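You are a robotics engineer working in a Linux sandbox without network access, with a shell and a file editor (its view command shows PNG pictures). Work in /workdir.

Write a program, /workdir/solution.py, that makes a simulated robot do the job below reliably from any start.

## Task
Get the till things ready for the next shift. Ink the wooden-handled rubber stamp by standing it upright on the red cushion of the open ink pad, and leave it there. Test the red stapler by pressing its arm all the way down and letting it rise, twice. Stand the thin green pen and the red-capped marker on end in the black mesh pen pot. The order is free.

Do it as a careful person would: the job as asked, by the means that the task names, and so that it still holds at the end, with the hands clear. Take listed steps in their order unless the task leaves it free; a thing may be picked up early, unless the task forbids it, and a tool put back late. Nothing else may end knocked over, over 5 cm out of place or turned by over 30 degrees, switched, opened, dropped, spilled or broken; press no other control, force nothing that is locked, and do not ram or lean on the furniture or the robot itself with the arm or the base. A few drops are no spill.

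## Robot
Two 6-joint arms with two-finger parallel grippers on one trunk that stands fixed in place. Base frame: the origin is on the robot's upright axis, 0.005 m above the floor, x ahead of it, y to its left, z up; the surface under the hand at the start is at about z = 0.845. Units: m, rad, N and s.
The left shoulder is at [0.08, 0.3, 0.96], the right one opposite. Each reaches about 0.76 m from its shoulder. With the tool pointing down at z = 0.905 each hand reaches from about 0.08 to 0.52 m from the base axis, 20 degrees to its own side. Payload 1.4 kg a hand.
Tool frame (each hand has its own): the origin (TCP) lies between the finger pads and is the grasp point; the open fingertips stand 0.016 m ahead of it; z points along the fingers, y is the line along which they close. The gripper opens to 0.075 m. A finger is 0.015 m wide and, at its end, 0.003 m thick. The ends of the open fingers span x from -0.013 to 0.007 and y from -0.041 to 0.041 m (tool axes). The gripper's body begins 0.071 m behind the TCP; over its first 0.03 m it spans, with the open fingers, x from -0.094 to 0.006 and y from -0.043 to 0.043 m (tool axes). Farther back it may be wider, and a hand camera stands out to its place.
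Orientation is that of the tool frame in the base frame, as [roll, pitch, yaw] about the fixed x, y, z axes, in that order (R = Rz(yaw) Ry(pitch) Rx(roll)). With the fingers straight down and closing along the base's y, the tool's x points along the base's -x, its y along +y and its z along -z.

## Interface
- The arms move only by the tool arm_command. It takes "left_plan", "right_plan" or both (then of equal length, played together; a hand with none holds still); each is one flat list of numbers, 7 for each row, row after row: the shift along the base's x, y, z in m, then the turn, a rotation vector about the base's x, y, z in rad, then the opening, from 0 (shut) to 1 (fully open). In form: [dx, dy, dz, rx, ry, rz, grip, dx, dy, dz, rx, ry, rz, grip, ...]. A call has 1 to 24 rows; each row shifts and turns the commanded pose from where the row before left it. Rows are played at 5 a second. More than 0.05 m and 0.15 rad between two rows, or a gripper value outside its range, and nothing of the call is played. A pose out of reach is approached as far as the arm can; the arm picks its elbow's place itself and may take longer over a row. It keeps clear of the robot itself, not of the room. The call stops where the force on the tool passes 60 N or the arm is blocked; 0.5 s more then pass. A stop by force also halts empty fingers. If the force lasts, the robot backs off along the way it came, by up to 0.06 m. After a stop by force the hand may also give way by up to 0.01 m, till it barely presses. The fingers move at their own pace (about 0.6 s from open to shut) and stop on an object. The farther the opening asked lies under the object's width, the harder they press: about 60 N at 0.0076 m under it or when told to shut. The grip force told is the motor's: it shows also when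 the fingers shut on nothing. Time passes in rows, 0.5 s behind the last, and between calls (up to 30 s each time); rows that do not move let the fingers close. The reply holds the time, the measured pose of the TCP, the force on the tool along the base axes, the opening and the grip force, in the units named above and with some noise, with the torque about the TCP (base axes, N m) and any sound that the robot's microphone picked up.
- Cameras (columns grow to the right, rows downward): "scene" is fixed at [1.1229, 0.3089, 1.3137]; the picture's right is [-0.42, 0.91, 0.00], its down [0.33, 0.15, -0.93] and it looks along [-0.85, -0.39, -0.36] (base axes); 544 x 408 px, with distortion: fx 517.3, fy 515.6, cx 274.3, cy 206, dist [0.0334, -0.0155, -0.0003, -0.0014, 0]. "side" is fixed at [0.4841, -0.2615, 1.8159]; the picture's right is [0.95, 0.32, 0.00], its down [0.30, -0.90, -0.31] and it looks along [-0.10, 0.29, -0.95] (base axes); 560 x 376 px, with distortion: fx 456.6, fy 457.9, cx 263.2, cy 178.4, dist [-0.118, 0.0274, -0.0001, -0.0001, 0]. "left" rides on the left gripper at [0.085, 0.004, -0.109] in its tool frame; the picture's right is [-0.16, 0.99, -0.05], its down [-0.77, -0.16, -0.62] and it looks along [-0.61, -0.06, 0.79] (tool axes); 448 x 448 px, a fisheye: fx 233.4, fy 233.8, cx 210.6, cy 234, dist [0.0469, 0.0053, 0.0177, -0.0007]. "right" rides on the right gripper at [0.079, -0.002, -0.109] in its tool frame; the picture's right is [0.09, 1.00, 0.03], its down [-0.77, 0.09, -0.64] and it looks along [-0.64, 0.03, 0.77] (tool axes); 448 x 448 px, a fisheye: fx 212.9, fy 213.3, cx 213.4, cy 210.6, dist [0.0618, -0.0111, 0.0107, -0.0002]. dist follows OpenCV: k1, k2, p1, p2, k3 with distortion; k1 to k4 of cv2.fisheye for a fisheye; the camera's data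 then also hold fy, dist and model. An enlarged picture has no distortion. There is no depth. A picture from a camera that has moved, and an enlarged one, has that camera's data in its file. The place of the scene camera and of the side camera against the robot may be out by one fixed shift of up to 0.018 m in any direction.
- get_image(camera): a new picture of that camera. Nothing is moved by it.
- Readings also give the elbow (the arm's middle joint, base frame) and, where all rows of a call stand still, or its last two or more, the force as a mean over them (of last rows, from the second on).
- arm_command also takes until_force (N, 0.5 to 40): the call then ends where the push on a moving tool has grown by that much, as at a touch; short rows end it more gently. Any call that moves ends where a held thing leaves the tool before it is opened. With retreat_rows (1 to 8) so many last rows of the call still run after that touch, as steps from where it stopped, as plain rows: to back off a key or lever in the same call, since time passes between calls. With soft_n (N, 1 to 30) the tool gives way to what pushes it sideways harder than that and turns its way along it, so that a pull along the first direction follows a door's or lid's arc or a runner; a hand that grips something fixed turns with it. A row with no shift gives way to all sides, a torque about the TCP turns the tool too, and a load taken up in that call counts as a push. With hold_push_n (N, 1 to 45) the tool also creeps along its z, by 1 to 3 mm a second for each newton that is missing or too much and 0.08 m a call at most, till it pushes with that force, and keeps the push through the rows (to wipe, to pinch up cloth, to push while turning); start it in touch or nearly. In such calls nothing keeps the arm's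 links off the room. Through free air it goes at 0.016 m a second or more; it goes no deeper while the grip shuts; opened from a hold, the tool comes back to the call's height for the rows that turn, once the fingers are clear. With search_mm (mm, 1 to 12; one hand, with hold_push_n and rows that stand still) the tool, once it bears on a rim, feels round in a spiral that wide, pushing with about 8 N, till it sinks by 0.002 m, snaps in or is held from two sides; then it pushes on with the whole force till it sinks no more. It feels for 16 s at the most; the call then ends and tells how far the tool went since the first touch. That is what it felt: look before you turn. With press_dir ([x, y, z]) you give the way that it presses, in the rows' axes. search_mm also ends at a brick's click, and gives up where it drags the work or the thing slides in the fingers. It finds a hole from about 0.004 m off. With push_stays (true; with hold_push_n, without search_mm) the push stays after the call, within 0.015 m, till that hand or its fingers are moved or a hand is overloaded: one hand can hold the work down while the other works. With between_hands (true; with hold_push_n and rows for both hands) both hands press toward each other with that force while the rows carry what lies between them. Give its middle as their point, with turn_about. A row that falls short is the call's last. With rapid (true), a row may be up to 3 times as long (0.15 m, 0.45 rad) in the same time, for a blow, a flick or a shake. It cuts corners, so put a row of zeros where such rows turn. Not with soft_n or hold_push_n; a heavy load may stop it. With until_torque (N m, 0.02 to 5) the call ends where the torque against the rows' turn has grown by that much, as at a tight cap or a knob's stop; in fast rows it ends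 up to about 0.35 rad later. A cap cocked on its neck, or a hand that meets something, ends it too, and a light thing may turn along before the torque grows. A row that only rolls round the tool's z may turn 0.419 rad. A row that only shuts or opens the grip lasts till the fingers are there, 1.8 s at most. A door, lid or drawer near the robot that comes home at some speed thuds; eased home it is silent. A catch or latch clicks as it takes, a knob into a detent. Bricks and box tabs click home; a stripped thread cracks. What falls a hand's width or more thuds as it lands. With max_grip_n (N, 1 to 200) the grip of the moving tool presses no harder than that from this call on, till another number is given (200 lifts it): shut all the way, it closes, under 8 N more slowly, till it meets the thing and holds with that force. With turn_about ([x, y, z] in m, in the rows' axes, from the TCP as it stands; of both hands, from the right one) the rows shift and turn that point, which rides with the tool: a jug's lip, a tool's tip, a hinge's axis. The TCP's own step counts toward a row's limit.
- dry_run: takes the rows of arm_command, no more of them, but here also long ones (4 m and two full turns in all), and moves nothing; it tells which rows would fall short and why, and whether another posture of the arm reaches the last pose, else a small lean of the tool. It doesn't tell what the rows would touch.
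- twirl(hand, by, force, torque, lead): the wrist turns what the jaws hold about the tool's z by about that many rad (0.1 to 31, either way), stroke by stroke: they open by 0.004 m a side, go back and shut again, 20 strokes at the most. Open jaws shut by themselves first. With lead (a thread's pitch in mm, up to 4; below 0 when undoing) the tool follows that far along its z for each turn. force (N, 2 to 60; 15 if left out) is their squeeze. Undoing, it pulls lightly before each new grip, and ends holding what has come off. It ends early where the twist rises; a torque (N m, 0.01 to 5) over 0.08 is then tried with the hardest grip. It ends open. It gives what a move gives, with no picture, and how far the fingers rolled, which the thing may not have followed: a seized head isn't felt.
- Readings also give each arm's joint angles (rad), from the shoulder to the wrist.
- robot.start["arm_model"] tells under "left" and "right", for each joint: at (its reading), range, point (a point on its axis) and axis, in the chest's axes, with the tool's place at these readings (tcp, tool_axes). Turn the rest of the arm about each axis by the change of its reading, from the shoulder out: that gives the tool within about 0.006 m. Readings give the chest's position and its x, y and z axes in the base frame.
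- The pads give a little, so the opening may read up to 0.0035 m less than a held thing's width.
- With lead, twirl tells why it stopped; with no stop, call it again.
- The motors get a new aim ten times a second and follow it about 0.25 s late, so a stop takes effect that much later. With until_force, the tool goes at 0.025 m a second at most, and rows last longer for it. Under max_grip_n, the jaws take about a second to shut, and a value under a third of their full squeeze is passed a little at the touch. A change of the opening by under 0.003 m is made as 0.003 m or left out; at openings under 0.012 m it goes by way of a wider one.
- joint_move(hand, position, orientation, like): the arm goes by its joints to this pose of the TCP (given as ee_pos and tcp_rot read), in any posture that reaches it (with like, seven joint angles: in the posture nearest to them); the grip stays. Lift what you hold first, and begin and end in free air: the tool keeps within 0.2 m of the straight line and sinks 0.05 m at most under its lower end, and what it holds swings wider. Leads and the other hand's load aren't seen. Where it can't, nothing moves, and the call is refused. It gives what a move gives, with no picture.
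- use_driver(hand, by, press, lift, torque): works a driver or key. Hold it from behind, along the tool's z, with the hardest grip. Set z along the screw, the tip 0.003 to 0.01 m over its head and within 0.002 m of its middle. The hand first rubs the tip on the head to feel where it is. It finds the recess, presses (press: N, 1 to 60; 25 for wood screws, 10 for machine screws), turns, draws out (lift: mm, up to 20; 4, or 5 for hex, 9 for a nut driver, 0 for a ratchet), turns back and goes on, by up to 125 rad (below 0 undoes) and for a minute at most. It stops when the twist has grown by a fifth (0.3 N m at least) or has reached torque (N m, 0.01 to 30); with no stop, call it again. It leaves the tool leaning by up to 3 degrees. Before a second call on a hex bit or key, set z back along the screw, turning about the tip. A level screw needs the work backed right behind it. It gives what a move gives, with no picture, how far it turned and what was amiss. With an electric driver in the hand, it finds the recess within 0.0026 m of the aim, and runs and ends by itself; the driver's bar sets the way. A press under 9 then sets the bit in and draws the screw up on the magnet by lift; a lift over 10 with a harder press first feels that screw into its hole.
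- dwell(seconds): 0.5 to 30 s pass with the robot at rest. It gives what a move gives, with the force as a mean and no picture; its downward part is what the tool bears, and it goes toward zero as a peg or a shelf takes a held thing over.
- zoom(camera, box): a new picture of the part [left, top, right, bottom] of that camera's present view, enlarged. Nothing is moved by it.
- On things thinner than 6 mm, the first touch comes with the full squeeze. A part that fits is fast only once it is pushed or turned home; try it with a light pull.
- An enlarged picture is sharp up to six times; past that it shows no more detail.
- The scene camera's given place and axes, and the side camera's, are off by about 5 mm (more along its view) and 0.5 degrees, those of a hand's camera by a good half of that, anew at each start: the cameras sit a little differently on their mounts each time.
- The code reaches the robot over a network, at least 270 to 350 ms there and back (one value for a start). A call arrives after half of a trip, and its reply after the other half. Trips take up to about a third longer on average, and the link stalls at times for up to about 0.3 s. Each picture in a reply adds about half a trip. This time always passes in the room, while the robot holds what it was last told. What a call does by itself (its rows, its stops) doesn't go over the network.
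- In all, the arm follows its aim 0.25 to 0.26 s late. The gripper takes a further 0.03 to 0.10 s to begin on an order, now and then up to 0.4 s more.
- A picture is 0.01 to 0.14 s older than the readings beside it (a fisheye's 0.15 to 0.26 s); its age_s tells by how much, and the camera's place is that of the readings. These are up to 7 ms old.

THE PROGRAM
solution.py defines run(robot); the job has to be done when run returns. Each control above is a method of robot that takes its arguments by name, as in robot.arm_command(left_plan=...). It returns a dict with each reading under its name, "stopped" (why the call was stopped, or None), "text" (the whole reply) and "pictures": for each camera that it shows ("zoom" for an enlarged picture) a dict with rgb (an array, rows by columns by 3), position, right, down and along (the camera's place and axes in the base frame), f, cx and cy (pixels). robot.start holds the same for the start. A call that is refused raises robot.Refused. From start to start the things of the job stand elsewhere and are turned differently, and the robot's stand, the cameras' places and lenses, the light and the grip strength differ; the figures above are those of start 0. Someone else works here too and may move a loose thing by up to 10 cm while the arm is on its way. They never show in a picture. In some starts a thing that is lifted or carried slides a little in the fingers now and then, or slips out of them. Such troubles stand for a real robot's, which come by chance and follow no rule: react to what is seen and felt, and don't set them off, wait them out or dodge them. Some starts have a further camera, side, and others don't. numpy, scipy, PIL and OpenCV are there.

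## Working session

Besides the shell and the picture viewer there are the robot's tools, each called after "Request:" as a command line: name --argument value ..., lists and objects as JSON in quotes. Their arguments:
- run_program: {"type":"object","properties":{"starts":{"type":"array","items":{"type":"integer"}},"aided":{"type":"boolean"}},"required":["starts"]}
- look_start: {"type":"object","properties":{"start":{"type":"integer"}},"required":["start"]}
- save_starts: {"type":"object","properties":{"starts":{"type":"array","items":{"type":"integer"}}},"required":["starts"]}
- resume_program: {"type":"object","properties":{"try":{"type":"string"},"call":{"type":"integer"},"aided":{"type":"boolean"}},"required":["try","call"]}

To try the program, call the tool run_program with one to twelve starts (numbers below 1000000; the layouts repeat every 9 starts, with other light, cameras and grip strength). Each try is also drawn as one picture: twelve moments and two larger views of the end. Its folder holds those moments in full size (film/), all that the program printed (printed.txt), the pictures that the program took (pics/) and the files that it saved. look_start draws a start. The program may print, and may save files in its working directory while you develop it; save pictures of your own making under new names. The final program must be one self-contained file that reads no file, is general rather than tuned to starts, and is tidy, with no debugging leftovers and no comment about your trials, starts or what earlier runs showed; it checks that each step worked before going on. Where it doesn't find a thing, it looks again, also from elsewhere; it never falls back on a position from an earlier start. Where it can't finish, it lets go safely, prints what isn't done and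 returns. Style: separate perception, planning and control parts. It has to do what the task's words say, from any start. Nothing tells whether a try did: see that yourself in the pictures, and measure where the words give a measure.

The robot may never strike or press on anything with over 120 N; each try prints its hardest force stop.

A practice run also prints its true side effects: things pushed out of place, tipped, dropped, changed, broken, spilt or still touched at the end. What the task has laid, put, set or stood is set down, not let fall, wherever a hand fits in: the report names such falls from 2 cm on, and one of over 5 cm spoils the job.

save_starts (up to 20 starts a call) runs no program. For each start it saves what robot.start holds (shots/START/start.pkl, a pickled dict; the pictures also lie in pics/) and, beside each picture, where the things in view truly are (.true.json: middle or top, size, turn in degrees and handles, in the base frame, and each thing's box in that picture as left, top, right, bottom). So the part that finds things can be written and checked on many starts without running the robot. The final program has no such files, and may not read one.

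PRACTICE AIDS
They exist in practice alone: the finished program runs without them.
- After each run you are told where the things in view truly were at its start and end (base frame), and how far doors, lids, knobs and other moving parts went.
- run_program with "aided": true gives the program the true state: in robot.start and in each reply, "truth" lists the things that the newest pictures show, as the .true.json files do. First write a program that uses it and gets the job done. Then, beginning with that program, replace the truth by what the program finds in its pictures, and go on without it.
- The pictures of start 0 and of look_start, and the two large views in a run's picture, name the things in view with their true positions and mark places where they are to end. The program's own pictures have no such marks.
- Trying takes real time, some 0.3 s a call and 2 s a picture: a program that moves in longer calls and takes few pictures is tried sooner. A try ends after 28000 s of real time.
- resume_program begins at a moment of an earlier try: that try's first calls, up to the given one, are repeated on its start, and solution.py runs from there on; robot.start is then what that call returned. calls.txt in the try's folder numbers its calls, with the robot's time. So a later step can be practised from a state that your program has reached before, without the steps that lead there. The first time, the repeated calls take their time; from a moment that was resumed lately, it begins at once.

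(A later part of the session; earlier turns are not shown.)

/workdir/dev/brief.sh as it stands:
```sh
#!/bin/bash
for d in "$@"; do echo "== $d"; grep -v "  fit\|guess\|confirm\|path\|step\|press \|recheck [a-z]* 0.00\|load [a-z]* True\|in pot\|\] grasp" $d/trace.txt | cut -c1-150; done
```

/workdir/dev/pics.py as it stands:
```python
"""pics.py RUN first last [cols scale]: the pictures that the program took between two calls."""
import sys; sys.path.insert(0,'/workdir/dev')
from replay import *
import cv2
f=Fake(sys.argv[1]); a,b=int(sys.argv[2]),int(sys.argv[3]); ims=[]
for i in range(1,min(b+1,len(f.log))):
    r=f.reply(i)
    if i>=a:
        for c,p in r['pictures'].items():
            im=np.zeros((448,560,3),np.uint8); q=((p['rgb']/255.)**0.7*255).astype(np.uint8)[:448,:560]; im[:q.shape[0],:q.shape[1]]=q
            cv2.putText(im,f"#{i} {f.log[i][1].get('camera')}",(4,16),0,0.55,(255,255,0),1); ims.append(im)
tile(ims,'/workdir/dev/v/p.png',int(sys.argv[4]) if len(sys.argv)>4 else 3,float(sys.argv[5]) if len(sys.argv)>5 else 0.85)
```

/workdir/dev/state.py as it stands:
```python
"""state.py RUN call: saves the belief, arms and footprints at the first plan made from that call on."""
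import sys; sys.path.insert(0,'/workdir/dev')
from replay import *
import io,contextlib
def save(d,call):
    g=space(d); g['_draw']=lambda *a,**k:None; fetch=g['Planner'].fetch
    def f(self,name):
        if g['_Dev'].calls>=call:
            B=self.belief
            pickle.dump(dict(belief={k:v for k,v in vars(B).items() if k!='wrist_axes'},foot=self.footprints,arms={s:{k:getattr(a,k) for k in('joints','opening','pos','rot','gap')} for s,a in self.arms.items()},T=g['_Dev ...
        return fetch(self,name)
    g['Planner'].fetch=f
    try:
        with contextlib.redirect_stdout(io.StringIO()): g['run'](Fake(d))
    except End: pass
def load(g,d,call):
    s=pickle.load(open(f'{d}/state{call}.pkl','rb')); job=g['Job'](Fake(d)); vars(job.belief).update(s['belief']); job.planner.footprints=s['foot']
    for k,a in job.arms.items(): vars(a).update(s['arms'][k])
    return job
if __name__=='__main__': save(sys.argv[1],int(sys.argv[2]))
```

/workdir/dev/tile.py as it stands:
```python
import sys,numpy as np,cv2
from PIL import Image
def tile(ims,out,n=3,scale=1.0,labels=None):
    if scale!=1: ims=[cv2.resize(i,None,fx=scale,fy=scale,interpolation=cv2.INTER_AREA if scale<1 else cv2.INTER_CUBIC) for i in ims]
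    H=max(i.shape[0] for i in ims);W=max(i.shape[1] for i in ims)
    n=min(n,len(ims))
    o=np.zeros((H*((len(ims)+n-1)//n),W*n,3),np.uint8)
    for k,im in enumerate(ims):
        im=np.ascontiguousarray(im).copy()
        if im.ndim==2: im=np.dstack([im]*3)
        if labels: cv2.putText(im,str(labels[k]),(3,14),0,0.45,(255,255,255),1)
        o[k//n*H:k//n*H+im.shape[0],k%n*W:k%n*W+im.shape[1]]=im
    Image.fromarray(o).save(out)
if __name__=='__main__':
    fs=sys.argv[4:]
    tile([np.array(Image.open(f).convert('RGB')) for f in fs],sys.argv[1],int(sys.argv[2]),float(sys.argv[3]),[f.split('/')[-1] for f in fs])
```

Request:
run_program --starts '[48,49,50,51,52,53]' --aided true

```text
start 48: the program ran to its end; ended at 717 s after 388 calls; force stops 0; side effects: none; picture: runs/021_start48/film.png
truly, at the start (base frame, m): rubber stamp middle [0.643, 0.101, 0.88], turned -75.0 degrees; ink pad top [0.608, 0.235, 0.855], turned -106.0 degrees; pen middle [0.517, -0.031, 0.846], turned -89.0 degrees; pen pot middle [0.662, -0.148, 0.888], turned -101.0 degrees; stapler arm middle [0.484, 0.075, 0.885], turned to -0.0 degrees (shut 0.0, open 9.0); marker pen middle [0.527, -0.142, 0.85], turned -17.0 degrees; stapled receipt bundle middle [0.506, -0.436, 0.857], turned -73.0 degrees; clear plastic box middle [0.529, -0.499, 0.882], turned -70.0 degrees; front blue clip middle [0.424, -0.538, 0.896], turned to 160.0 degrees (shut 0.0, open 160.0); stapler middle [0.483, 0.074, 0.859], turned 18.0 degrees; ink pad middle [0.643, 0.225, 0.849], turned -106.0 degrees; back blue clip middle [0.634, -0.461, 0.896], turned to 160.0 degrees (shut 0.0, open 160.0); binder clip middle [0.761, 0.059, 0.849], turned -61.0 degrees
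truly, at the end (base frame, m): rubber stamp middle [0.643, 0.101, 0.88], turned -75.0 degrees; ink pad top [0.608, 0.235, 0.855], turned -106.0 degrees; pen middle [0.633, -0.185, 0.845], turned -55.0 degrees; pen pot middle [0.662, -0.148, 0.888], turned -101.0 degrees; stapler arm middle [0.484, 0.075, 0.885], turned to -0.0 degrees (shut 0.0, open 9.0); marker pen middle [0.679, -0.14, 0.908], turned -166.0 degrees; stapled receipt bundle middle [0.506, -0.436, 0.857], turned -73.0 degrees; front blue clip middle [0.424, -0.538, 0.896], turned to 160.0 degrees (shut 0.0, open 160.0); clear plastic box middle [0.529, -0.499, 0.882], turned -70.0 degrees; back blue clip middle [0.634, -0.461, 0.896], turned to 160.0 degrees (shut 0.0, open 160.0); ink pad middle [0.643, 0.225, 0.849], turned -106.0 degrees; stapler middle [0.483, 0.074, 0.859], turned 18.0 degrees
truly, parts that move: stapler arm turns from 0 (shut) to 9 (open) degrees: -0 at the start, -0 to -0 on the way, -0 at the end; front blue clip turns from 0 (shut) to 160 (open) degrees: 160 at the start, 160 to 160 on the way, 160 at the end; back blue clip turns from 0 (shut) to 160 (open) degrees: 160 at the start, 160 to 160 on the way, 160 at the end; left bar cupboard door turns from 0 (shut) to 108 (open) degrees: 0 at the start, 0 to 0 on the way, 0 at the end
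[45] TEST DROP pen [ 0.615 -0.158  1.056] [ 0.21 -0.03  0.98]
[47] Setback in standing the pen in the pot: test drop
[90] TEST DROP pen [ 0.555 -0.078  0.957] [-0.65  0.75 -0.08]
[92] Setback in standing the pen in the pot: test drop
[103] Setback in standing the pen in the pot: no hand gets at the pen
[197] TEST DROP marker [ 0.579 -0.165  1.024] [-0.15 -0.03 -0.99]
[199] Setback in standing the marker in the pot: test drop
[284] Setback in standing the marker in the pot: stopped in row 2 (right hand): the held thing left the tool; the commanded pose is now the measured one
[296] Setback in standing the pen in the pot: no hand gets at the pen
[329] TEST DROP marker [ 0.541 -0.109  0.936] [ 0.34 -0.53  0.78]
[331] Setback in standing the marker in the pot: test drop
[376] TEST DROP marker [ 0.661 -0.147  1.026] [ 0. -0. -1.]
[378] Setback in standing the marker in the pot: test drop
[388] Not done: pressing the stapler twice; standing the stamp on the ink pad; standing the pen in the pot.
[388] cpu 197 calls 388 robot time 716.7

start 49: the program ran to its end; ended at 410 s after 166 calls; force stops 0; side effects: none; picture: runs/021_start49/film.png
truly, at the start (base frame, m): rubber stamp middle [0.594, -0.117, 0.889], turned -110.0 degrees; ink pad top [0.529, 0.058, 0.864], turned -81.0 degrees; pen middle [0.445, -0.161, 0.855], turned -85.0 degrees; pen pot middle [0.595, -0.313, 0.9], turned -86.0 degrees; stapler arm middle [0.463, -0.038, 0.888], turned to -0.0 degrees (shut 0.0, open 9.0); marker pen middle [0.424, -0.303, 0.859], turned 5.0 degrees; stapler middle [0.461, -0.038, 0.865], turned -22.0 degrees; ink pad middle [0.565, 0.063, 0.858], turned -81.0 degrees; stapled receipt bundle middle [0.443, -0.6, 0.865], turned -129.0 degrees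; front blue clip middle [0.312, -0.589, 0.905], turned to 160.0 degrees (shut 0.0, open 160.0); clear plastic box middle [0.403, -0.654, 0.891], turned -126.0 degrees; voucher card middle [0.734, -0.197, 0.85], turned -109.0 degrees; back blue clip middle [0.494, -0.719, 0.905], turned to 160.0 degrees (shut 0.0, open 160.0); place mat middle [0.804, 0.44, 0.851], its own corners [[0.67, 0.681, 0.852], [0.637, 0.24, 0.852], [0.932, 0.206, 0.852], [0.965, 0.647, 0.854]], 100% lying open; binder clip middle [0.804, -0.113, 0.858], turned -110.0 degrees
truly, at the end (base frame, m): rubber stamp middle [0.594, -0.117, 0.889], turned -110.0 degrees; ink pad top [0.529, 0.058, 0.864], turned -81.0 degrees; pen middle [0.603, -0.316, 0.914], turned 16.0 degrees; pen pot middle [0.595, -0.313, 0.9], turned -86.0 degrees; stapler arm middle [0.463, -0.038, 0.888], turned to -0.0 degrees (shut 0.0, open 9.0); marker pen middle [0.574, -0.302, 0.923], turned -57.0 degrees; front blue clip middle [0.312, -0.589, 0.905], turned to 160.0 degrees (shut 0.0, open 160.0); stapled receipt bundle middle [0.443, -0.6, 0.865], turned -129.0 degrees; stapler middle [0.461, -0.038, 0.865], turned -22.0 degrees; clear plastic box middle [0.403, -0.654, 0.891], turned -126.0 degrees; ink pad middle [0.565, 0.063, 0.858], turned -81.0 degrees; voucher card middle [0.734, -0.197, 0.85], turned -109.0 degrees; back blue clip middle [0.494, -0.719, 0.905], turned to 160.0 degrees (shut 0.0, open 160.0)
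truly, parts that move: stapler arm turns from 0 (shut) to 9 (open) degrees: -0 at the start, -0 to -0 on the way, -0 at the end; front blue clip turns from 0 (shut) to 160 (open) degrees: 160 at the start, 160 to 160 on the way, 160 at the end; back blue clip turns from 0 (shut) to 160 (open) degrees: 160 at the start, 160 to 160 on the way, 160 at the end; left bar cupboard door turns from 0 (shut) to 108 (open) degrees: 0 at the start, 0 to 0 on the way, 0 at the end
[45] TEST DROP pen [ 0.581 -0.31   1.051] [ 0.13 -0.    0.99]
[47] Setback in standing the pen in the pot: test drop
[140] TEST DROP marker [ 0.575 -0.299  1.069] [-0.01 -0.    1.  ]
[142] Setback in standing the marker in the pot: test drop
[166] Not done: pressing the stapler twice; standing the stamp on the ink pad.
[166] cpu 225 calls 166 robot time 410.2

start 50: the program ran to its end; ended at 587 s after 282 calls; force stops 0; side effects: none; picture: runs/021_start50/film.png
truly, at the start (base frame, m): rubber stamp middle [0.545, 0.019, 0.888], turned -92.0 degrees; ink pad top [0.512, 0.196, 0.863], turned -91.0 degrees; pen middle [0.421, -0.075, 0.854], turned -104.0 degrees; pen pot middle [0.577, -0.184, 0.9], turned -102.0 degrees; stapler arm middle [0.41, 0.113, 0.888], turned to -0.0 degrees (shut 0.0, open 9.0); marker pen middle [0.42, -0.181, 0.858], turned 1.0 degrees; front blue clip middle [0.385, -0.416, 0.904], turned to 160.0 degrees (shut 0.0, open 160.0); ink pad middle [0.548, 0.195, 0.857], turned -91.0 degrees; stapled receipt bundle middle [0.503, -0.474, 0.864], turned -150.0 degrees; stapler middle [0.409, 0.114, 0.864], turned -44.0 degrees; clear plastic box middle [0.446, -0.51, 0.89], turned -147.0 degrees; back blue clip middle [0.507, -0.604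, 0.904], turned to 160.0 degrees (shut 0.0, open 160.0); voucher card middle [0.681, -0.148, 0.849], turned -54.0 degrees; binder clip middle [0.731, 0.042, 0.858], turned -65.0 degrees; place mat middle [0.709, 0.582, 0.851], its own corners [[0.551, 0.807, 0.851], [0.566, 0.365, 0.852], [0.862, 0.363, 0.851], [0.847, 0.805, 0.853]], 100% lying open; printer feed button middle [0.834, 0.202, 0.937], slid to -0.0 (shut 0.0, open 0.003)
truly, at the end (base frame, m): rubber stamp middle [0.545, 0.019, 0.888], turned -92.0 degrees; ink pad top [0.512, 0.196, 0.863], turned -91.0 degrees; pen middle [0.564, -0.201, 0.922], turned -132.0 degrees; pen pot middle [0.577, -0.184, 0.9], turned -102.0 degrees; stapler arm middle [0.41, 0.113, 0.888], turned to -0.0 degrees (shut 0.0, open 9.0); marker pen middle [0.596, -0.121, 0.859], turned -170.0 degrees; front blue clip middle [0.385, -0.416, 0.904], turned to 160.0 degrees (shut 0.0, open 160.0); clear plastic box middle [0.446, -0.51, 0.89], turned -147.0 degrees; stapled receipt bundle middle [0.503, -0.474, 0.864], turned -150.0 degrees; ink pad middle [0.548, 0.195, 0.857], turned -91.0 degrees; stapler middle [0.409, 0.114, 0.864], turned -44.0 degrees; back blue clip middle [0.507, -0.604, 0.904], turned to 160.0 degrees (shut 0.0, open 160.0); voucher card middle [0.686, -0.147, 0.849], turned -53.0 degrees
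truly, parts that move: stapler arm turns from 0 (shut) to 9 (open) degrees: -0 at the start, -0 to -0 on the way, -0 at the end; front blue clip turns from 0 (shut) to 160 (open) degrees: 160 at the start, 160 to 160 on the way, 160 at the end; back blue clip turns from 0 (shut) to 160 (open) degrees: 160 at the start, 160 to 160 on the way, 160 at the end; printer feed button slides from 0 (shut) to 3 (open) mm: -0 at the start, -0 to -0 on the way, -0 at the end; left bar cupboard door turns from 0 (shut) to 108 (open) degrees: 0 at the start, 0 to 0 on the way, 0 at the end
[46] TEST DROP pen [ 0.513 -0.213  1.054] [-0.18  0.17 -0.97]
[48] Setback in standing the pen in the pot: test drop
[90] TEST DROP pen [ 0.482 -0.191  1.019] [-0.82  0.57  0.1 ]
[92] Setback in standing the pen in the pot: test drop
[128] TEST DROP pen [ 0.456 -0.087  0.971] [-0.91  0.41 -0.04]
[130] Setback in standing the pen in the pot: test drop
[244] TEST DROP marker [ 0.537 -0.15   1.07 ] [ 0.03 -0.03 -1.  ]
[246] Setback in standing the marker in the pot: test drop
[258] Setback in standing the marker in the pot: no hand gets at the marker
[266] Setback in standing the marker in the pot: no hand gets at the marker
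[274] Setback in standing the marker in the pot: no hand gets at the marker
[282] Not done: pressing the stapler twice; standing the stamp on the ink pad; standing the marker in the pot.
[282] cpu 217 calls 282 robot time 586.4

start 51: the program ran to its end; ended at 1011 s after 566 calls; force stops 0; side effects: none; picture: runs/021_start51/film.png
truly, at the start (base frame, m): rubber stamp middle [0.677, 0.038, 0.882], turned -76.0 degrees; ink pad top [0.577, 0.198, 0.857], turned -105.0 degrees; pen middle [0.51, -0.029, 0.848], turned -106.0 degrees; pen pot middle [0.673, -0.171, 0.894], turned -80.0 degrees; stapler arm middle [0.504, 0.09, 0.886], turned to -0.0 degrees (shut 0.0, open 9.0); marker pen middle [0.515, -0.161, 0.852], turned 4.0 degrees; stapled receipt bundle middle [0.532, -0.454, 0.858], turned -91.0 degrees; ink pad middle [0.612, 0.189, 0.851], turned -105.0 degrees; front blue clip middle [0.422, -0.525, 0.898], turned to 160.0 degrees (shut 0.0, open 160.0); stapler middle [0.502, 0.09, 0.86], turned -1.0 degrees; clear plastic box middle [0.534, -0.521, 0.884], turned -88.0 degrees; back blue clip middle [0.645, -0.516, 0.898], turned to 160.0 degrees (shut 0.0, open 160.0)
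truly, at the end (base frame, m): rubber stamp middle [0.677, 0.038, 0.882], turned -76.0 degrees; ink pad top [0.577, 0.198, 0.857], turned -105.0 degrees; pen middle [0.681, -0.175, 0.909], turned 24.0 degrees; pen pot middle [0.673, -0.171, 0.894], turned -80.0 degrees; stapler arm middle [0.504, 0.09, 0.886], turned to -0.0 degrees (shut 0.0, open 9.0); marker pen middle [0.665, -0.175, 0.91], turned -112.0 degrees; front blue clip middle [0.422, -0.534, 0.898], turned to 160.2 degrees (shut 0.0, open 160.0); stapled receipt bundle middle [0.531, -0.462, 0.858], turned -90.0 degrees; clear plastic box middle [0.533, -0.529, 0.884], turned -87.0 degrees; ink pad middle [0.612, 0.189, 0.851], turned -105.0 degrees; stapler middle [0.502, 0.09, 0.86], turned -1.0 degrees; back blue clip middle [0.645, -0.524, 0.898], turned to 160.2 degrees (shut 0.0, open 160.0)
truly, parts that move: stapler arm turns from 0 (shut) to 9 (open) degrees: -0 at the start, -0 to -0 on the way, -0 at the end; front blue clip turns from 0 (shut) to 160 (open) degrees: 160 at the start, 160 to 160.2 on the way, 160.2 at the end; back blue clip turns from 0 (shut) to 160 (open) degrees: 160 at the start, 160 to 160.2 on the way, 160.2 at the end; left bar cupboard door turns from 0 (shut) to 108 (open) degrees: 0 at the start, 0 to 0 on the way, 0 at the end; right bar cupboard door turns from 0 (shut) to 108 (open) degrees: 0 at the start, 0 to 0 on the way, 0 at the end; printer feed button slides from 0 (shut) to 3 (open) mm: -0 at the start, -0 to -0 on the way, -0 at the end
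[100] TEST DROP pen [ 0.614 -0.166  1.07 ] [ 0.08 -0.04  1.  ]
[102] Setback in standing the pen in the pot: test drop
[139] Setback in standing the pen in the pot: the fingers missed the pen
[168] Setback in standing the pen in the pot: the pen is out of sight
[265] TEST DROP marker [ 0.533 -0.19   0.975] [0.36 0.52 0.77]
[267] Setback in standing the marker in the pot: test drop
[304] TEST DROP marker [ 0.545 -0.099  0.942] [ 0.62 -0.44 -0.65]
[306] Setback in standing the marker in the pot: test drop
[348] TEST DROP marker [ 0.572 -0.174  1.02 ] [-0.04 -0.11 -0.99]
[350] Setback in standing the marker in the pot: test drop
[390] Setback in standing the pen in the pot: stopped in row 18 (right hand): the held thing left the tool; the commanded pose is now the measured one
[432] TEST DROP pen [ 0.649 -0.178  1.075] [-0.06  0.04  1.  ]
[434] Setback in standing the pen in the pot: test drop
[566] Not done: pressing the stapler twice; standing the stamp on the ink pad.
[566] cpu 305 calls 566 robot time 1011.2

start 52: the program ran to its end; ended at 547 s after 280 calls; force stops 0; side effects: none; picture: runs/021_start52/film.png
truly, at the start (base frame, m): rubber stamp middle [0.665, 0.028, 0.899], turned -105.0 degrees; ink pad top [0.569, 0.185, 0.874], turned -72.0 degrees; pen middle [0.519, -0.059, 0.865], turned -92.0 degrees; pen pot middle [0.665, -0.194, 0.908], turned -81.0 degrees; stapler arm middle [0.473, 0.056, 0.9], turned to -0.0 degrees (shut 0.0, open 9.0); marker pen middle [0.526, -0.182, 0.869], turned -5.0 degrees; ink pad middle [0.604, 0.196, 0.868], turned -72.0 degrees; front blue clip middle [0.524, -0.507, 0.915], turned to 160.0 degrees (shut 0.0, open 160.0); stapler middle [0.472, 0.055, 0.875], turned 62.0 degrees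; stapled receipt bundle middle [0.652, -0.479, 0.875], turned -112.0 degrees; clear plastic box middle [0.629, -0.543, 0.901], turned -109.0 degrees; back blue clip middle [0.735, -0.579, 0.915], turned to 160.0 degrees (shut 0.0, open 160.0)
truly, at the end (base frame, m): rubber stamp middle [0.665, 0.028, 0.899], turned -105.0 degrees; ink pad top [0.569, 0.185, 0.874], turned -72.0 degrees; pen middle [0.683, -0.186, 0.929], turned 9.0 degrees; pen pot middle [0.666, -0.194, 0.908], turned -81.0 degrees; stapler arm middle [0.473, 0.056, 0.9], turned to -0.0 degrees (shut 0.0, open 9.0); marker pen middle [0.686, -0.264, 0.869], turned 160.0 degrees; front blue clip middle [0.524, -0.507, 0.915], turned to 160.0 degrees (shut 0.0, open 160.0); ink pad middle [0.604, 0.196, 0.868], turned -72.0 degrees; stapler middle [0.472, 0.055, 0.875], turned 62.0 degrees; stapled receipt bundle middle [0.652, -0.479, 0.875], turned -112.0 degrees; clear plastic box middle [0.629, -0.543, 0.901], turned -109.0 degrees
truly, parts that move: stapler arm turns from 0 (shut) to 9 (open) degrees: -0 at the start, -0 to -0 on the way, -0 at the end; front blue clip turns from 0 (shut) to 160 (open) degrees: 160 at the start, 160 to 160 on the way, 160 at the end; back blue clip turns from 0 (shut) to 160 (open) degrees: 160 at the start, 160 to 160 on the way, 160 at the end; left bar cupboard door turns from 0 (shut) to 108 (open) degrees: 0 at the start, 0 to 0 on the way, 0 at the end; right bar cupboard door turns from 0 (shut) to 108 (open) degrees: 0 at the start, 0 to 0 on the way, 0 at the end
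[45] TEST DROP pen [ 0.658 -0.191  1.062] [ 0.1  -0.    0.99]
[47] Setback in standing the pen in the pot: test drop
[141] TEST DROP marker [ 0.606 -0.215  1.06 ] [-0. -0. -1.]
[143] Setback in standing the marker in the pot: test drop
[192] TEST DROP marker [ 0.489 -0.236  0.873] [ 0.5  -0.86  0.  ]
[194] Setback in standing the marker in the pot: test drop
[250] TEST DROP marker [ 0.603 -0.222  1.072] [ 0.04 -0.01 -1.  ]
[252] Setback in standing the marker in the pot: test drop
[264] Setback in standing the marker in the pot: no hand gets at the marker
[272] Setback in standing the marker in the pot: no hand gets at the marker
[280] Not done: pressing the stapler twice; standing the stamp on the ink pad; standing the marker in the pot.
[280] cpu 181 calls 280 robot time 547.0

start 53: the program ran to its end; ended at 1123 s after 505 calls; force stops 0; side effects: none; picture: runs/021_start53/film.png
truly, at the start (base frame, m): rubber stamp middle [0.596, -0.013, 0.887], turned -101.0 degrees; ink pad top [0.551, 0.132, 0.862], turned -78.0 degrees; pen middle [0.449, -0.062, 0.853], turned -106.0 degrees; pen pot middle [0.586, -0.205, 0.899], turned -100.0 degrees; stapler arm middle [0.41, 0.058, 0.887], turned to -0.0 degrees (shut 0.0, open 9.0); marker pen middle [0.442, -0.191, 0.858], turned 1.0 degrees; stapled receipt bundle middle [0.418, -0.497, 0.864], turned -54.0 degrees; back blue clip middle [0.547, -0.48, 0.903], turned to 160.0 degrees (shut 0.0, open 160.0); stapler middle [0.409, 0.057, 0.864], turned 37.0 degrees; ink pad middle [0.586, 0.139, 0.856], turned -78.0 degrees; clear plastic box middle [0.46, -0.55, 0.889], turned -51.0 degrees; front blue clip middle [0.372, -0.62, 0.903], turned to 160.0 degrees (shut 0.0, open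 160.0); voucher card middle [0.72, -0.17, 0.849], turned -80.0 degrees
truly, at the end (base frame, m): rubber stamp middle [0.596, -0.013, 0.887], turned -101.0 degrees; ink pad top [0.551, 0.132, 0.862], turned -78.0 degrees; pen middle [0.564, -0.195, 0.921], turned -162.0 degrees; pen pot middle [0.586, -0.205, 0.899], turned -100.0 degrees; stapler arm middle [0.41, 0.058, 0.887], turned to -0.0 degrees (shut 0.0, open 9.0); marker pen middle [0.592, -0.208, 0.916], turned -3.0 degrees; stapled receipt bundle middle [0.418, -0.497, 0.864], turned -54.0 degrees; back blue clip middle [0.547, -0.48, 0.903], turned to 160.0 degrees (shut 0.0, open 160.0); clear plastic box middle [0.46, -0.55, 0.889], turned -51.0 degrees; stapler middle [0.409, 0.057, 0.864], turned 37.0 degrees; front blue clip middle [0.372, -0.62, 0.903], turned to 160.0 degrees (shut 0.0, open 160.0); ink pad middle [0.586, 0.139, 0.856], turned -78.0 degrees
truly, parts that move: stapler arm turns from 0 (shut) to 9 (open) degrees: -0 at the start, -0 to -0 on the way, -0 at the end; back blue clip turns from 0 (shut) to 160 (open) degrees: 160 at the start, 160 to 160 on the way, 160 at the end; front blue clip turns from 0 (shut) to 160 (open) degrees: 160 at the start, 160 to 160 on the way, 160 at the end; left bar cupboard door turns from 0 (shut) to 108 (open) degrees: 0 at the start, 0 to 0 on the way, 0 at the end; right bar cupboard door turns from 0 (shut) to 108 (open) degrees: 0 at the start, 0 to 0 on the way, 0 at the end
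[97] TEST DROP pen [ 0.41  -0.089  0.934] [-0.3   0.88  0.36]
[99] Setback in standing the pen in the pot: test drop
[140] TEST DROP pen [ 0.519 -0.194  1.013] [-0.23  0.25 -0.94]
[142] Setback in standing the pen in the pot: test drop
[186] TEST DROP pen [ 0.524 -0.289  1.091] [-0.48 -0.39 -0.79]
[188] Setback in standing the pen in the pot: test drop
[212] Setback in standing the marker in the pot: the marker is no longer where it was
[253] TEST DROP marker [ 0.569 -0.193  1.053] [0.07 0.08 0.99]
[255] Setback in standing the marker in the pot: test drop
[292] Setback in standing the pen in the pot: the pen is out of sight
[328] Setback in standing the pen in the pot: the pen is out of sight
[365] Setback in standing the pen in the pot: the pen is out of sight
[505] Not done: pressing the stapler twice; standing the stamp on the ink pad.
[505] cpu 555 calls 505 robot time 1123.0
```

```bash
cd /workdir && (timeout 500 python dev/state.py runs/021_start48 100 & timeout 500 python dev/state.py runs/021_start50 256; wait); timeout 300 python dev/state.py runs/021_start52 262; ls runs/021_*/state*; bash dev/brief.sh runs/021_start51 | sed -n '/\[102\]/,/\[17[0-9] /p;/\[35[0-9] /,/\[39[0-9]/p' | head -40;  bash dev/brief.sh runs/021_start53 | sed -n '/\[255\]/,/\[44[0-9]/p' | head -30
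```

```text
runs/021_start48/state100.pkl
runs/021_start50/state256.pkl
runs/021_start52/state262.pkl
[102] !! Setback in standing the pen in the pot: test drop
[113 t226] plan pen 5.4572 right [ 0.045 -0.     0.009] 2.5403 stopover
[135 t255] down at grasp pen -0.0035
[138 t259] gripped pen 0.0
[139] !! Setback in standing the pen in the pot: the fingers missed the pen
[150 t289] plan pen 2.5627 right [-0.034 -0.     0.011] 0.0 stopover
[168] !! Setback in standing the pen in the pot: the pen is out of sight
[178 t352] plan marker 1.9692 right [-0.036 -0.     0.007] 0.0069 stopover
[255] !! Setback in standing the marker in the pot: test drop
[265 t610] plan pen 5.1617 right [0.042 0.    0.009] 0.4444 stopover
[286 t643] down at grasp pen -0.0025
[292] !! Setback in standing the pen in the pot: the pen is out of sight
[302 t711] plan pen 6.6287 right [0.042 0.    0.009] 0.4444 stopover
[322 t742] down at grasp pen -0.0019
[328] !! Setback in standing the pen in the pot: the pen is out of sight
[339 t812] plan pen 8.0504 right [0.042 0.    0.009] 0.4444 stopover
[359 t843] down at grasp pen -0.001
[365] !! Setback in standing the pen in the pot: the pen is out of sight
[375 t910] plan pen 9.1399 right [0.059 0.001 0.009] 1.7844 stopover
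[392 t938] down at grasp pen 0.0032
[401 t949] gripped pen 0.0084
[419 t973] down at place pen -0.0049 0.0033
[433 t1006] plan pen 2.8227 right [ 0.047 -0.     0.011] 0.0278 None
[454 t1040] down at grasp pen -0.0037
[458 t1045] gripped pen 0.0088
[490 t1087] down at place pen -0.0031 0.0019
[505] !! Not done: pressing the stapler twice; standing the stamp on the ink pad.
[505] !! cpu 555 calls 505 robot time 1123.0
```

```bash
cd /workdir && (timeout 540 python dev/replay.py runs/021_start51 114 166 " pen " --own > dev/v/a.txt; cp dev/v/r.png dev/v/r1.png) ; grep -E "fit .* pen|confirm pen|recheck|down at|gripped" runs/021_start51/trace.txt | sed -n '/#12[0-9]/,/\[16[6-9]/p' | cut -c1-120 | head -90
```

```text
    fit #120 sc pen s0.66 v1.00 z0.8 vote 0.16 size 0.987 err [0.  8.6 8.7] yaw 0.2
[120 t238] confirm pen 0 0.744
    fit #119 ri pen s0.91 v1.00 z0.4 vote 0.41 size 0.988 err [2.8 2.9 8.7] yaw -0.0
    fit #120 sc pen s0.59 v1.00 z1.1 vote 0.09 size 0.988 err [3.6 3.3 8.7] yaw 0.0
[120 t238] confirm pen 1 0.7197
[120 t238] recheck pen 0.001
    fit #125 ri pen s0.89 v1.00 z0.4 vote 0.39 size 0.988 err [0.2 8.4 8.6] yaw -0.2
    fit #126 sc pen s0.66 v1.00 z0.4 vote 0.16 size 0.987 err [0.2 8.7 8.6] yaw -0.2
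[126 t244] confirm pen 0 0.9303
    fit #125 ri pen s0.89 v1.00 z0.1 vote 0.39 size 0.988 err [0.3 8.4 8.6] yaw -0.4
    fit #126 sc pen s0.66 v1.00 z0.3 vote 0.16 size 0.987 err [0.3 8.7 8.6] yaw -0.3
[126 t244] confirm pen 1 0.7384
[126 t244] recheck pen 0.0007
[135 t255] down at grasp pen -0.0035
    fit #136 ri pen s0.84 v1.00 z0.8 vote 0.34 size 0.988 err [-0.4  9.1  8.4] yaw -0.5
    fit #137 sc pen s0.60 v0.91 z0.3 vote 0.09 size 0.988 err [-0.2  9.1  8.4] yaw -0.5
[137 t255] confirm pen 0 0.758
    fit #136 ri pen s0.84 v1.00 z0.3 vote 0.34 size 0.988 err [-1.1  9.5  8.4] yaw -1.2
    fit #137 sc pen s0.62 v0.91 z0.4 vote 0.11 size 0.988 err [-0.9  9.7  8.3] yaw -0.8
[137 t255] confirm pen 1 0.5941
[137 t255] recheck pen 0.0007
[138 t259] gripped pen 0.0
    fit #145 le pen s0.02 v0.54 z0.0 vote -0.26 size 0.987 err [101.8  84.2   8.3] yaw -91.5
    fit #146 ri pen s0.03 v1.00 z0.3 vote -0.47 size 0.987 err [101.8  84.1   8.3] yaw -91.5
    fit #144 sc pen s0.03 v1.00 z0.0 vote -0.47 size 0.987 err [101.5  84.1   8.5] yaw -91.5
    fit #145 le pen s0.02 v0.54 z0.0 vote -0.26 size 0.987 err [101.5  84.1   8.4] yaw -91.5
    fit #146 ri pen s0.03 v1.00 z0.2 vote -0.47 size 0.987 err [101.7  84.2   8.5] yaw -91.4
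[146 t270] confirm pen 0 -1.1084
    fit #144 sc pen s0.03 v1.00 z4.7 vote -0.50 size 0.986 err [39.8 25.7  8.6] yaw -92.4
    fit #145 le pen s0.02 v0.54 z0.7 vote -0.26 size 0.987 err [106.4  94.6   8.5] yaw -93.0
    fit #146 ri pen s0.04 v1.00 z1.0 vote -0.46 size 0.987 err [118.   85.9   8.5] yaw -90.0
[146 t270] confirm pen 1 -1.4553
    fit #144 sc pen s0.02 v1.00 z2.3 vote -0.48 size 0.987 err [83.6 75.  14. ] yaw -95.9
    fit #145 le pen s0.03 v0.54 z0.2 vote -0.25 size 0.987 err [103.1  85.5   8.4] yaw -90.9
    fit #146 ri pen s0.06 v1.00 z2.0 vote -0.44 size 0.986 err [118.5  94.4  13.1] yaw -93.4
[146 t270] confirm pen 2 -1.4885
    fit #147 sc pen s0.37 v1.00 z1.2 vote -0.03 size 0.986 err [143.2 143.6  76.2] yaw -55.2
    fit #146 ri pen s0.13 v0.75 z1.1 vote -0.21 size 0.986 err [136.2 166.2  64.5] yaw -162.2
    fit #147 sc pen s0.35 v0.98 z3.1 vote -0.05 size 0.984 err [134.4 140.5  77.1] yaw -96.0
    fit #145 le pen s0.16 v0.55 z0.7 vote -0.13 size 0.987 err [162.9 200.2  74.5] yaw 93.6
    fit #144 sc pen s0.87 v0.57 z0.5 vote 0.21 size 0.987 err [-1.8  9.5  8.2] yaw -0.8
    fit #145 le pen s0.84 v1.00 z0.5 vote 0.34 size 0.987 err [-1.5  9.9  8.2] yaw -0.8
    fit #146 ri pen s0.88 v1.00 z0.9 vote 0.38 size 0.988 err [-1.4  9.6  8.2] yaw -0.7
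    fit #144 sc pen s0.69 v0.63 z0.5 vote 0.12 size 0.987 err [-33.7 -13.8   8.2] yaw 179.5
    fit #145 le pen s0.82 v1.00 z0.3 vote 0.32 size 0.987 err [-34.  -14.    8.2] yaw 179.5
    fit #146 ri pen s0.78 v0.98 z0.9 vote 0.27 size 0.987 err [-34.  -14.3   8.2] yaw 179.4
    fit #144 sc pen s0.71 v0.62 z0.4 vote 0.13 size 0.987 err [-33.9 -14.2   8.2] yaw 179.9
    fit #145 le pen s0.82 v1.00 z0.3 vote 0.32 size 0.987 err [-34.  -14.1   8.2] yaw 179.8
    fit #146 ri pen s0.78 v0.98 z0.9 vote 0.27 size 0.987 err [-33.9 -14.4   8.2] yaw 179.7
    fit #144 sc pen s0.85 v0.57 z0.5 vote 0.20 size 0.987 err [-2.   9.4  8.2] yaw -0.7
    fit #145 le pen s0.84 v1.00 z0.5 vote 0.34 size 0.987 err [-1.7  9.8  8.2] yaw -0.6
    fit #146 ri pen s0.88 v1.00 z0.9 vote 0.38 size 0.988 err [-1.6  9.7  8.2] yaw -0.5
    fit #148 sc pen s0.84 v0.59 z1.1 vote 0.20 size 0.988 err [-1.3 10.2  8.2] yaw -0.8
    fit #148 sc pen s0.85 v0.59 z1.1 vote 0.20 size 0.988 err [-1.5 10.2  8.2] yaw -0.7
    fit #148 sc pen s0.68 v0.63 z1.2 vote 0.11 size 0.987 err [-33.8 -13.6   8.2] yaw 179.5
    fit #148 sc pen s0.68 v0.63 z1.1 vote 0.11 size 0.987 err [-33.8 -13.5   8.2] yaw 179.4
    fit #152 ri pen s0.76 v1.00 z1.8 vote 0.26 size 0.991 err [-0.7  7.3  7.4] yaw -0.4
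    fit #153 sc pen s0.58 v0.59 z1.6 vote 0.05 size 0.992 err [-1.3  8.6  7.3] yaw -0.6
[153 t298] confirm pen 0 0.5616
    fit #152 ri pen s0.75 v1.00 z0.3 vote 0.25 size 0.990 err [0.5 5.6 7.7] yaw 0.1
    fit #153 sc pen s0.58 v0.59 z2.5 vote 0.05 size 0.992 err [-1.2  8.6  7.2] yaw -0.6
[153 t298] confirm pen 1 0.3484
[153 t298] recheck pen 0.0021
    fit #156 ri pen s0.56 v1.00 z1.4 vote 0.06 size 0.993 err [-0.3  7.   7.1] yaw -0.6
    fit #157 sc pen s0.48 v0.59 z1.5 vote -0.01 size 0.993 err [-0.7  8.4  6.9] yaw -0.7
[157 t303] confirm pen 0 0.1124
    fit #156 ri pen s0.62 v1.00 z0.4 vote 0.12 size 0.992 err [-4.2  2.8  7.2] yaw -0.5
    fit #157 sc pen s0.39 v0.59 z2.0 vote -0.06 size 0.993 err [-5.7  4.7  7. ] yaw -0.7
[157 t303] confirm pen 1 0.0182
    fit #156 ri pen s0.62 v1.00 z0.5 vote 0.12 size 0.992 err [-4.  3.  7.] yaw -0.6
    fit #157 sc pen s0.48 v0.59 z1.6 vote -0.01 size 0.993 err [-4.   5.3  4.3] yaw -0.7
[157 t303] confirm pen 2 -0.0489
[157 t303] recheck pen 0.0019
    fit #162 ri pen s0.50 v1.00 z0.9 vote -0.00 size 0.993 err [0.2 6.  7. ] yaw -0.7
    fit #164 sc pen s0.49 v0.59 z1.0 vote -0.01 size 0.993 err [-0.9  8.7  7. ] yaw -0.6
[164 t310] confirm pen 0 -0.0079
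    fit #162 ri pen s0.56 v1.00 z0.4 vote 0.06 size 0.993 err [-5.2  1.3  7.1] yaw -0.6
    fit #164 sc pen s0.39 v0.59 z2.2 vote -0.07 size 0.994 err [-6.9  3.5  6.9] yaw -0.8
[164 t310] confirm pen 1 -0.0982
    fit #162 ri pen s0.56 v1.00 z0.6 vote 0.06 size 0.993 err [-4.8  1.7  6.5] yaw -0.7
    fit #164 sc pen s0.48 v0.59 z1.7 vote -0.01 size 0.994 err [-4.8  4.3  3.7] yaw -0.9
[164 t310] confirm pen 2 -0.1709
    fit #165 sc pen s0.51 v0.57 z0.5 vote 0.01 size 0.992 err [-4.2  4.8  7.2] yaw -0.4
    fit #167 ri pen s0.57 v1.00 z1.2 vote 0.07 size 0.993 err [-5.7  3.   7.1] yaw -0.7
    fit #165 sc pen s0.41 v0.61 z0.6 vote -0.06 size 0.992 err [-36.6 -19.1   7.2] yaw 178.4
    fit #167 ri pen s0.54 v0.98 z0.6 vote 0.04 size 0.992 err [-29.8 -15.3   7.2] yaw 177.9
    fit #165 sc pen s0.38 v0.62 z0.5 vote -0.08 size 0.992 err [-30.6 -15.2   7.2] yaw 177.9
    fit #167 ri pen s0.57 v1.00 z1.0 vote 0.07 size 0.992 err [-5.   1.9  7.2] yaw -0.8
    fit #165 sc pen s0.49 v0.58 z0.9 vote -0.01 size 0.993 err [-5.5  2.8  7.1] yaw -0.9
    fit #168 sc pen s0.34 v0.59 z1.4 vote -0.09 size 0.993 err [-5.7  3.9  7. ] yaw -0.7
```

View /workdir/dev/v/r1.png

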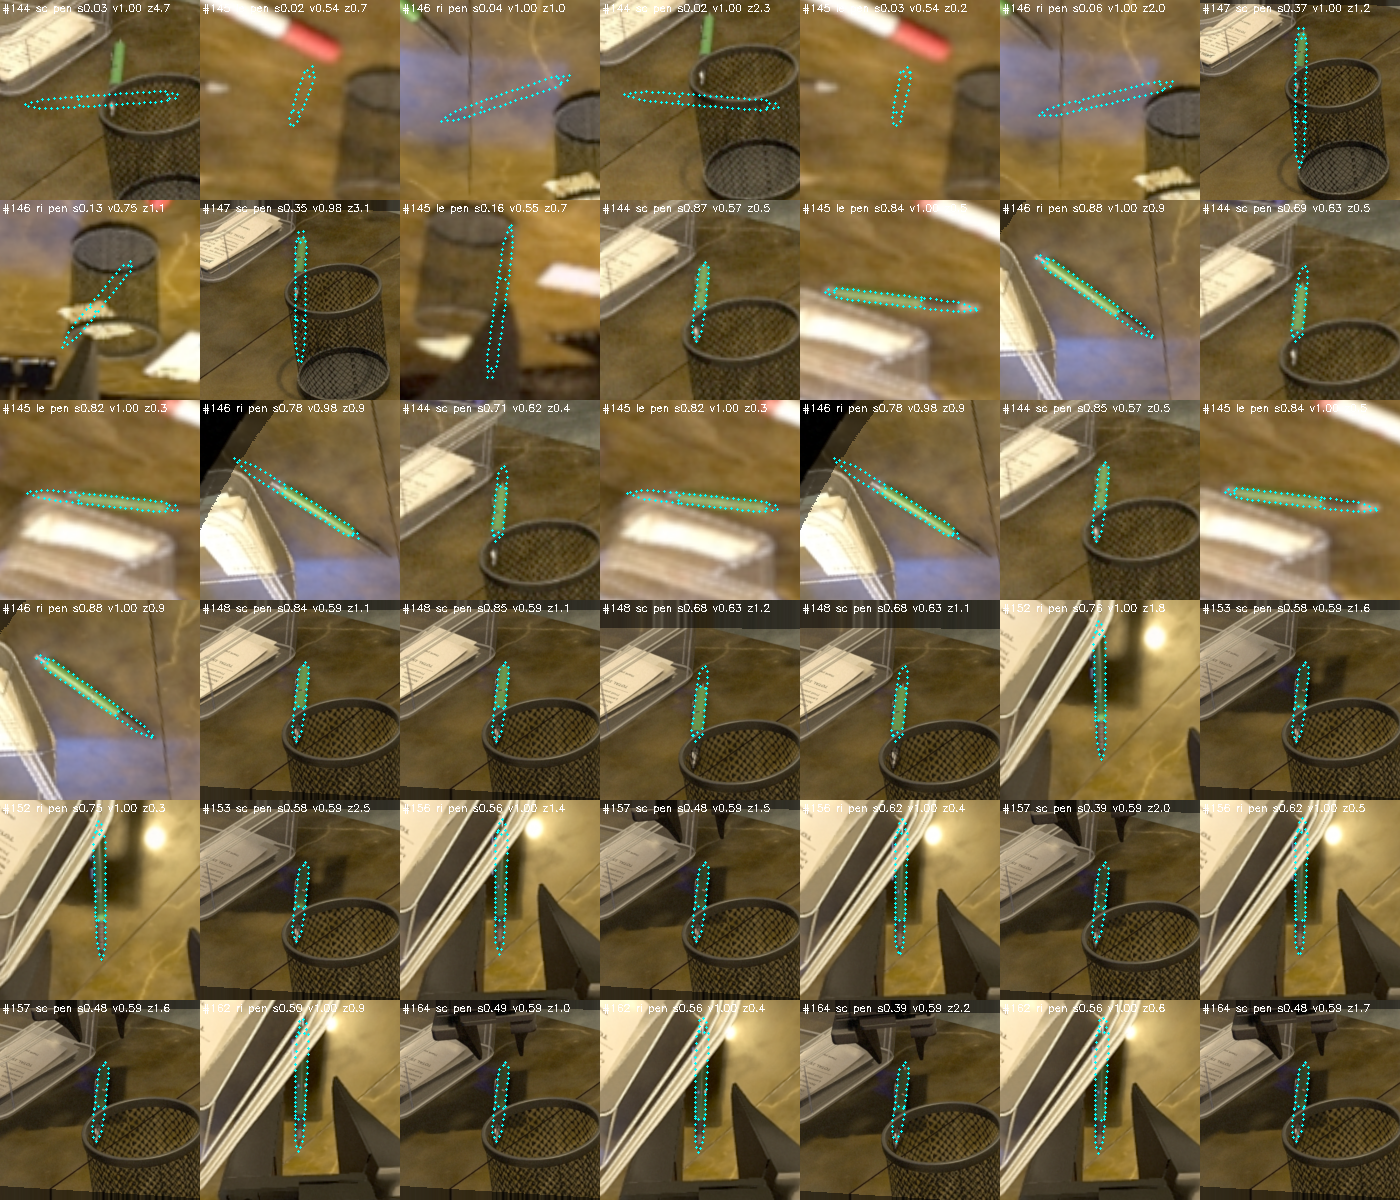

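```bash
cd /workdir && grep -E "fit .* pen|confirm pen|recheck|down at|gripped" runs/021_start53/trace.txt | sed -n '/#27[0-9]/,/#29[3-9]/p' | cut -c1-120 | head -36; python dev/pics.py runs/021_start53 276 288 2 1.0
```

```text
    fit #271 ri pen s0.90 v0.51 z1.0 vote 0.20 size 0.996 err [-4.4  8.6  5.5] yaw 0.6
    fit #272 sc pen s0.76 v0.39 z0.2 vote 0.10 size 0.996 err [-4.3  8.7  5.5] yaw 0.5
[272 t625] confirm pen 0 0.5117
    fit #271 ri pen s0.84 v0.51 z0.5 vote 0.17 size 0.996 err [-9.   8.4  5.6] yaw 0.6
    fit #272 sc pen s0.74 v0.41 z1.0 vote 0.10 size 0.996 err [-4.7  8.5  5.5] yaw 0.5
[272 t625] confirm pen 1 0.2446
[272 t625] recheck pen 0.0005
    fit #277 ri pen s0.84 v0.43 z0.7 vote 0.15 size 0.996 err [-4.4  8.   5.4] yaw 0.5
    fit #278 sc pen s0.69 v0.40 z0.2 vote 0.08 size 0.996 err [-4.5  8.1  5.4] yaw 0.4
[278 t631] confirm pen 0 0.368
    fit #277 ri pen s0.84 v0.44 z0.2 vote 0.15 size 0.996 err [-5.9  7.5  5.5] yaw 0.5
    fit #278 sc pen s0.69 v0.40 z0.3 vote 0.08 size 0.996 err [-4.8  7.7  5.5] yaw 0.4
[278 t631] confirm pen 1 0.1682
[278 t631] recheck pen 0.0007
[286 t643] down at grasp pen -0.0025
    fit #288 sc pen s0.53 v0.31 z0.1 vote 0.01 size 0.996 err [-4.3  8.3  5.4] yaw 0.4
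[288 t643] confirm pen 0 0.0171
[288 t643] confirm pen 1 -0.1
[288 t643] confirm pen 2 -0.1414
    fit #289 sc pen s0.45 v0.79 z1.9 vote -0.04 size 0.997 err [-32.2 176.8   5.1] yaw -77.1
    fit #289 sc pen s0.38 v0.83 z1.9 vote -0.10 size 0.997 err [-24.8 139.4   5.1] yaw 103.0
    fit #289 sc pen s0.39 v0.76 z1.7 vote -0.08 size 0.997 err [ 10.6 187.9   5.1] yaw -77.7
    fit #289 sc pen s0.44 v0.76 z1.7 vote -0.05 size 0.997 err [ 17.9 147.2   5.1] yaw 101.0
    fit #290 le pen s0.28 v0.57 z0.6 vote -0.13 size 0.997 err [ 28.4 699.7   5.1] yaw -4.4
    fit #290 le pen s0.25 v0.67 z0.6 vote -0.17 size 0.997 err [ 43.9 698.2   5.1] yaw 175.1
    fit #290 le pen s0.26 v0.51 z0.3 vote -0.12 size 0.997 err [ 60.3 697.2   5.1] yaw -1.6
    fit #290 le pen s0.21 v0.59 z0.1 vote -0.17 size 0.997 err [ 95.6 695.3   5.1] yaw -179.5
    fit #290 le pen s0.25 v1.00 z1.0 vote -0.25 size 0.997 err [-46.5 779.7   5.2] yaw 82.4
    fit #290 le pen s0.24 v1.00 z0.3 vote -0.26 size 0.997 err [-43.9 796.    5.1] yaw -96.2
    fit #291 ri pen s0.57 v0.36 z1.5 vote 0.03 size 0.998 err [38.4  5.8  4.9] yaw -179.6
    fit #289 sc pen s0.54 v0.54 z1.6 vote 0.02 size 0.997 err [ 22.8 191.5  17.6] yaw -87.9
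    fit #291 ri pen s0.10 v1.00 z3.0 vote -0.40 size 0.997 err [  9.2 159.7  -0.7] yaw -85.9
    fit #290 le pen s0.29 v0.72 z0.5 vote -0.15 size 0.997 err [-106.3  737.2   40.4] yaw -28.6
    fit #290 le pen s0.34 v0.52 z0.2 vote -0.08 size 0.997 err [-104.6  692.7   58.9] yaw 32.0
    fit #289 sc pen s0.47 v0.61 z1.4 vote -0.02 size 0.997 err [ 55.3 359.8 102.8] yaw -87.1
    fit #289 sc pen s0.24 v0.85 z0.5 vote -0.22 size 0.997 err [ 82.1 316.8 103.6] yaw 121.9
```

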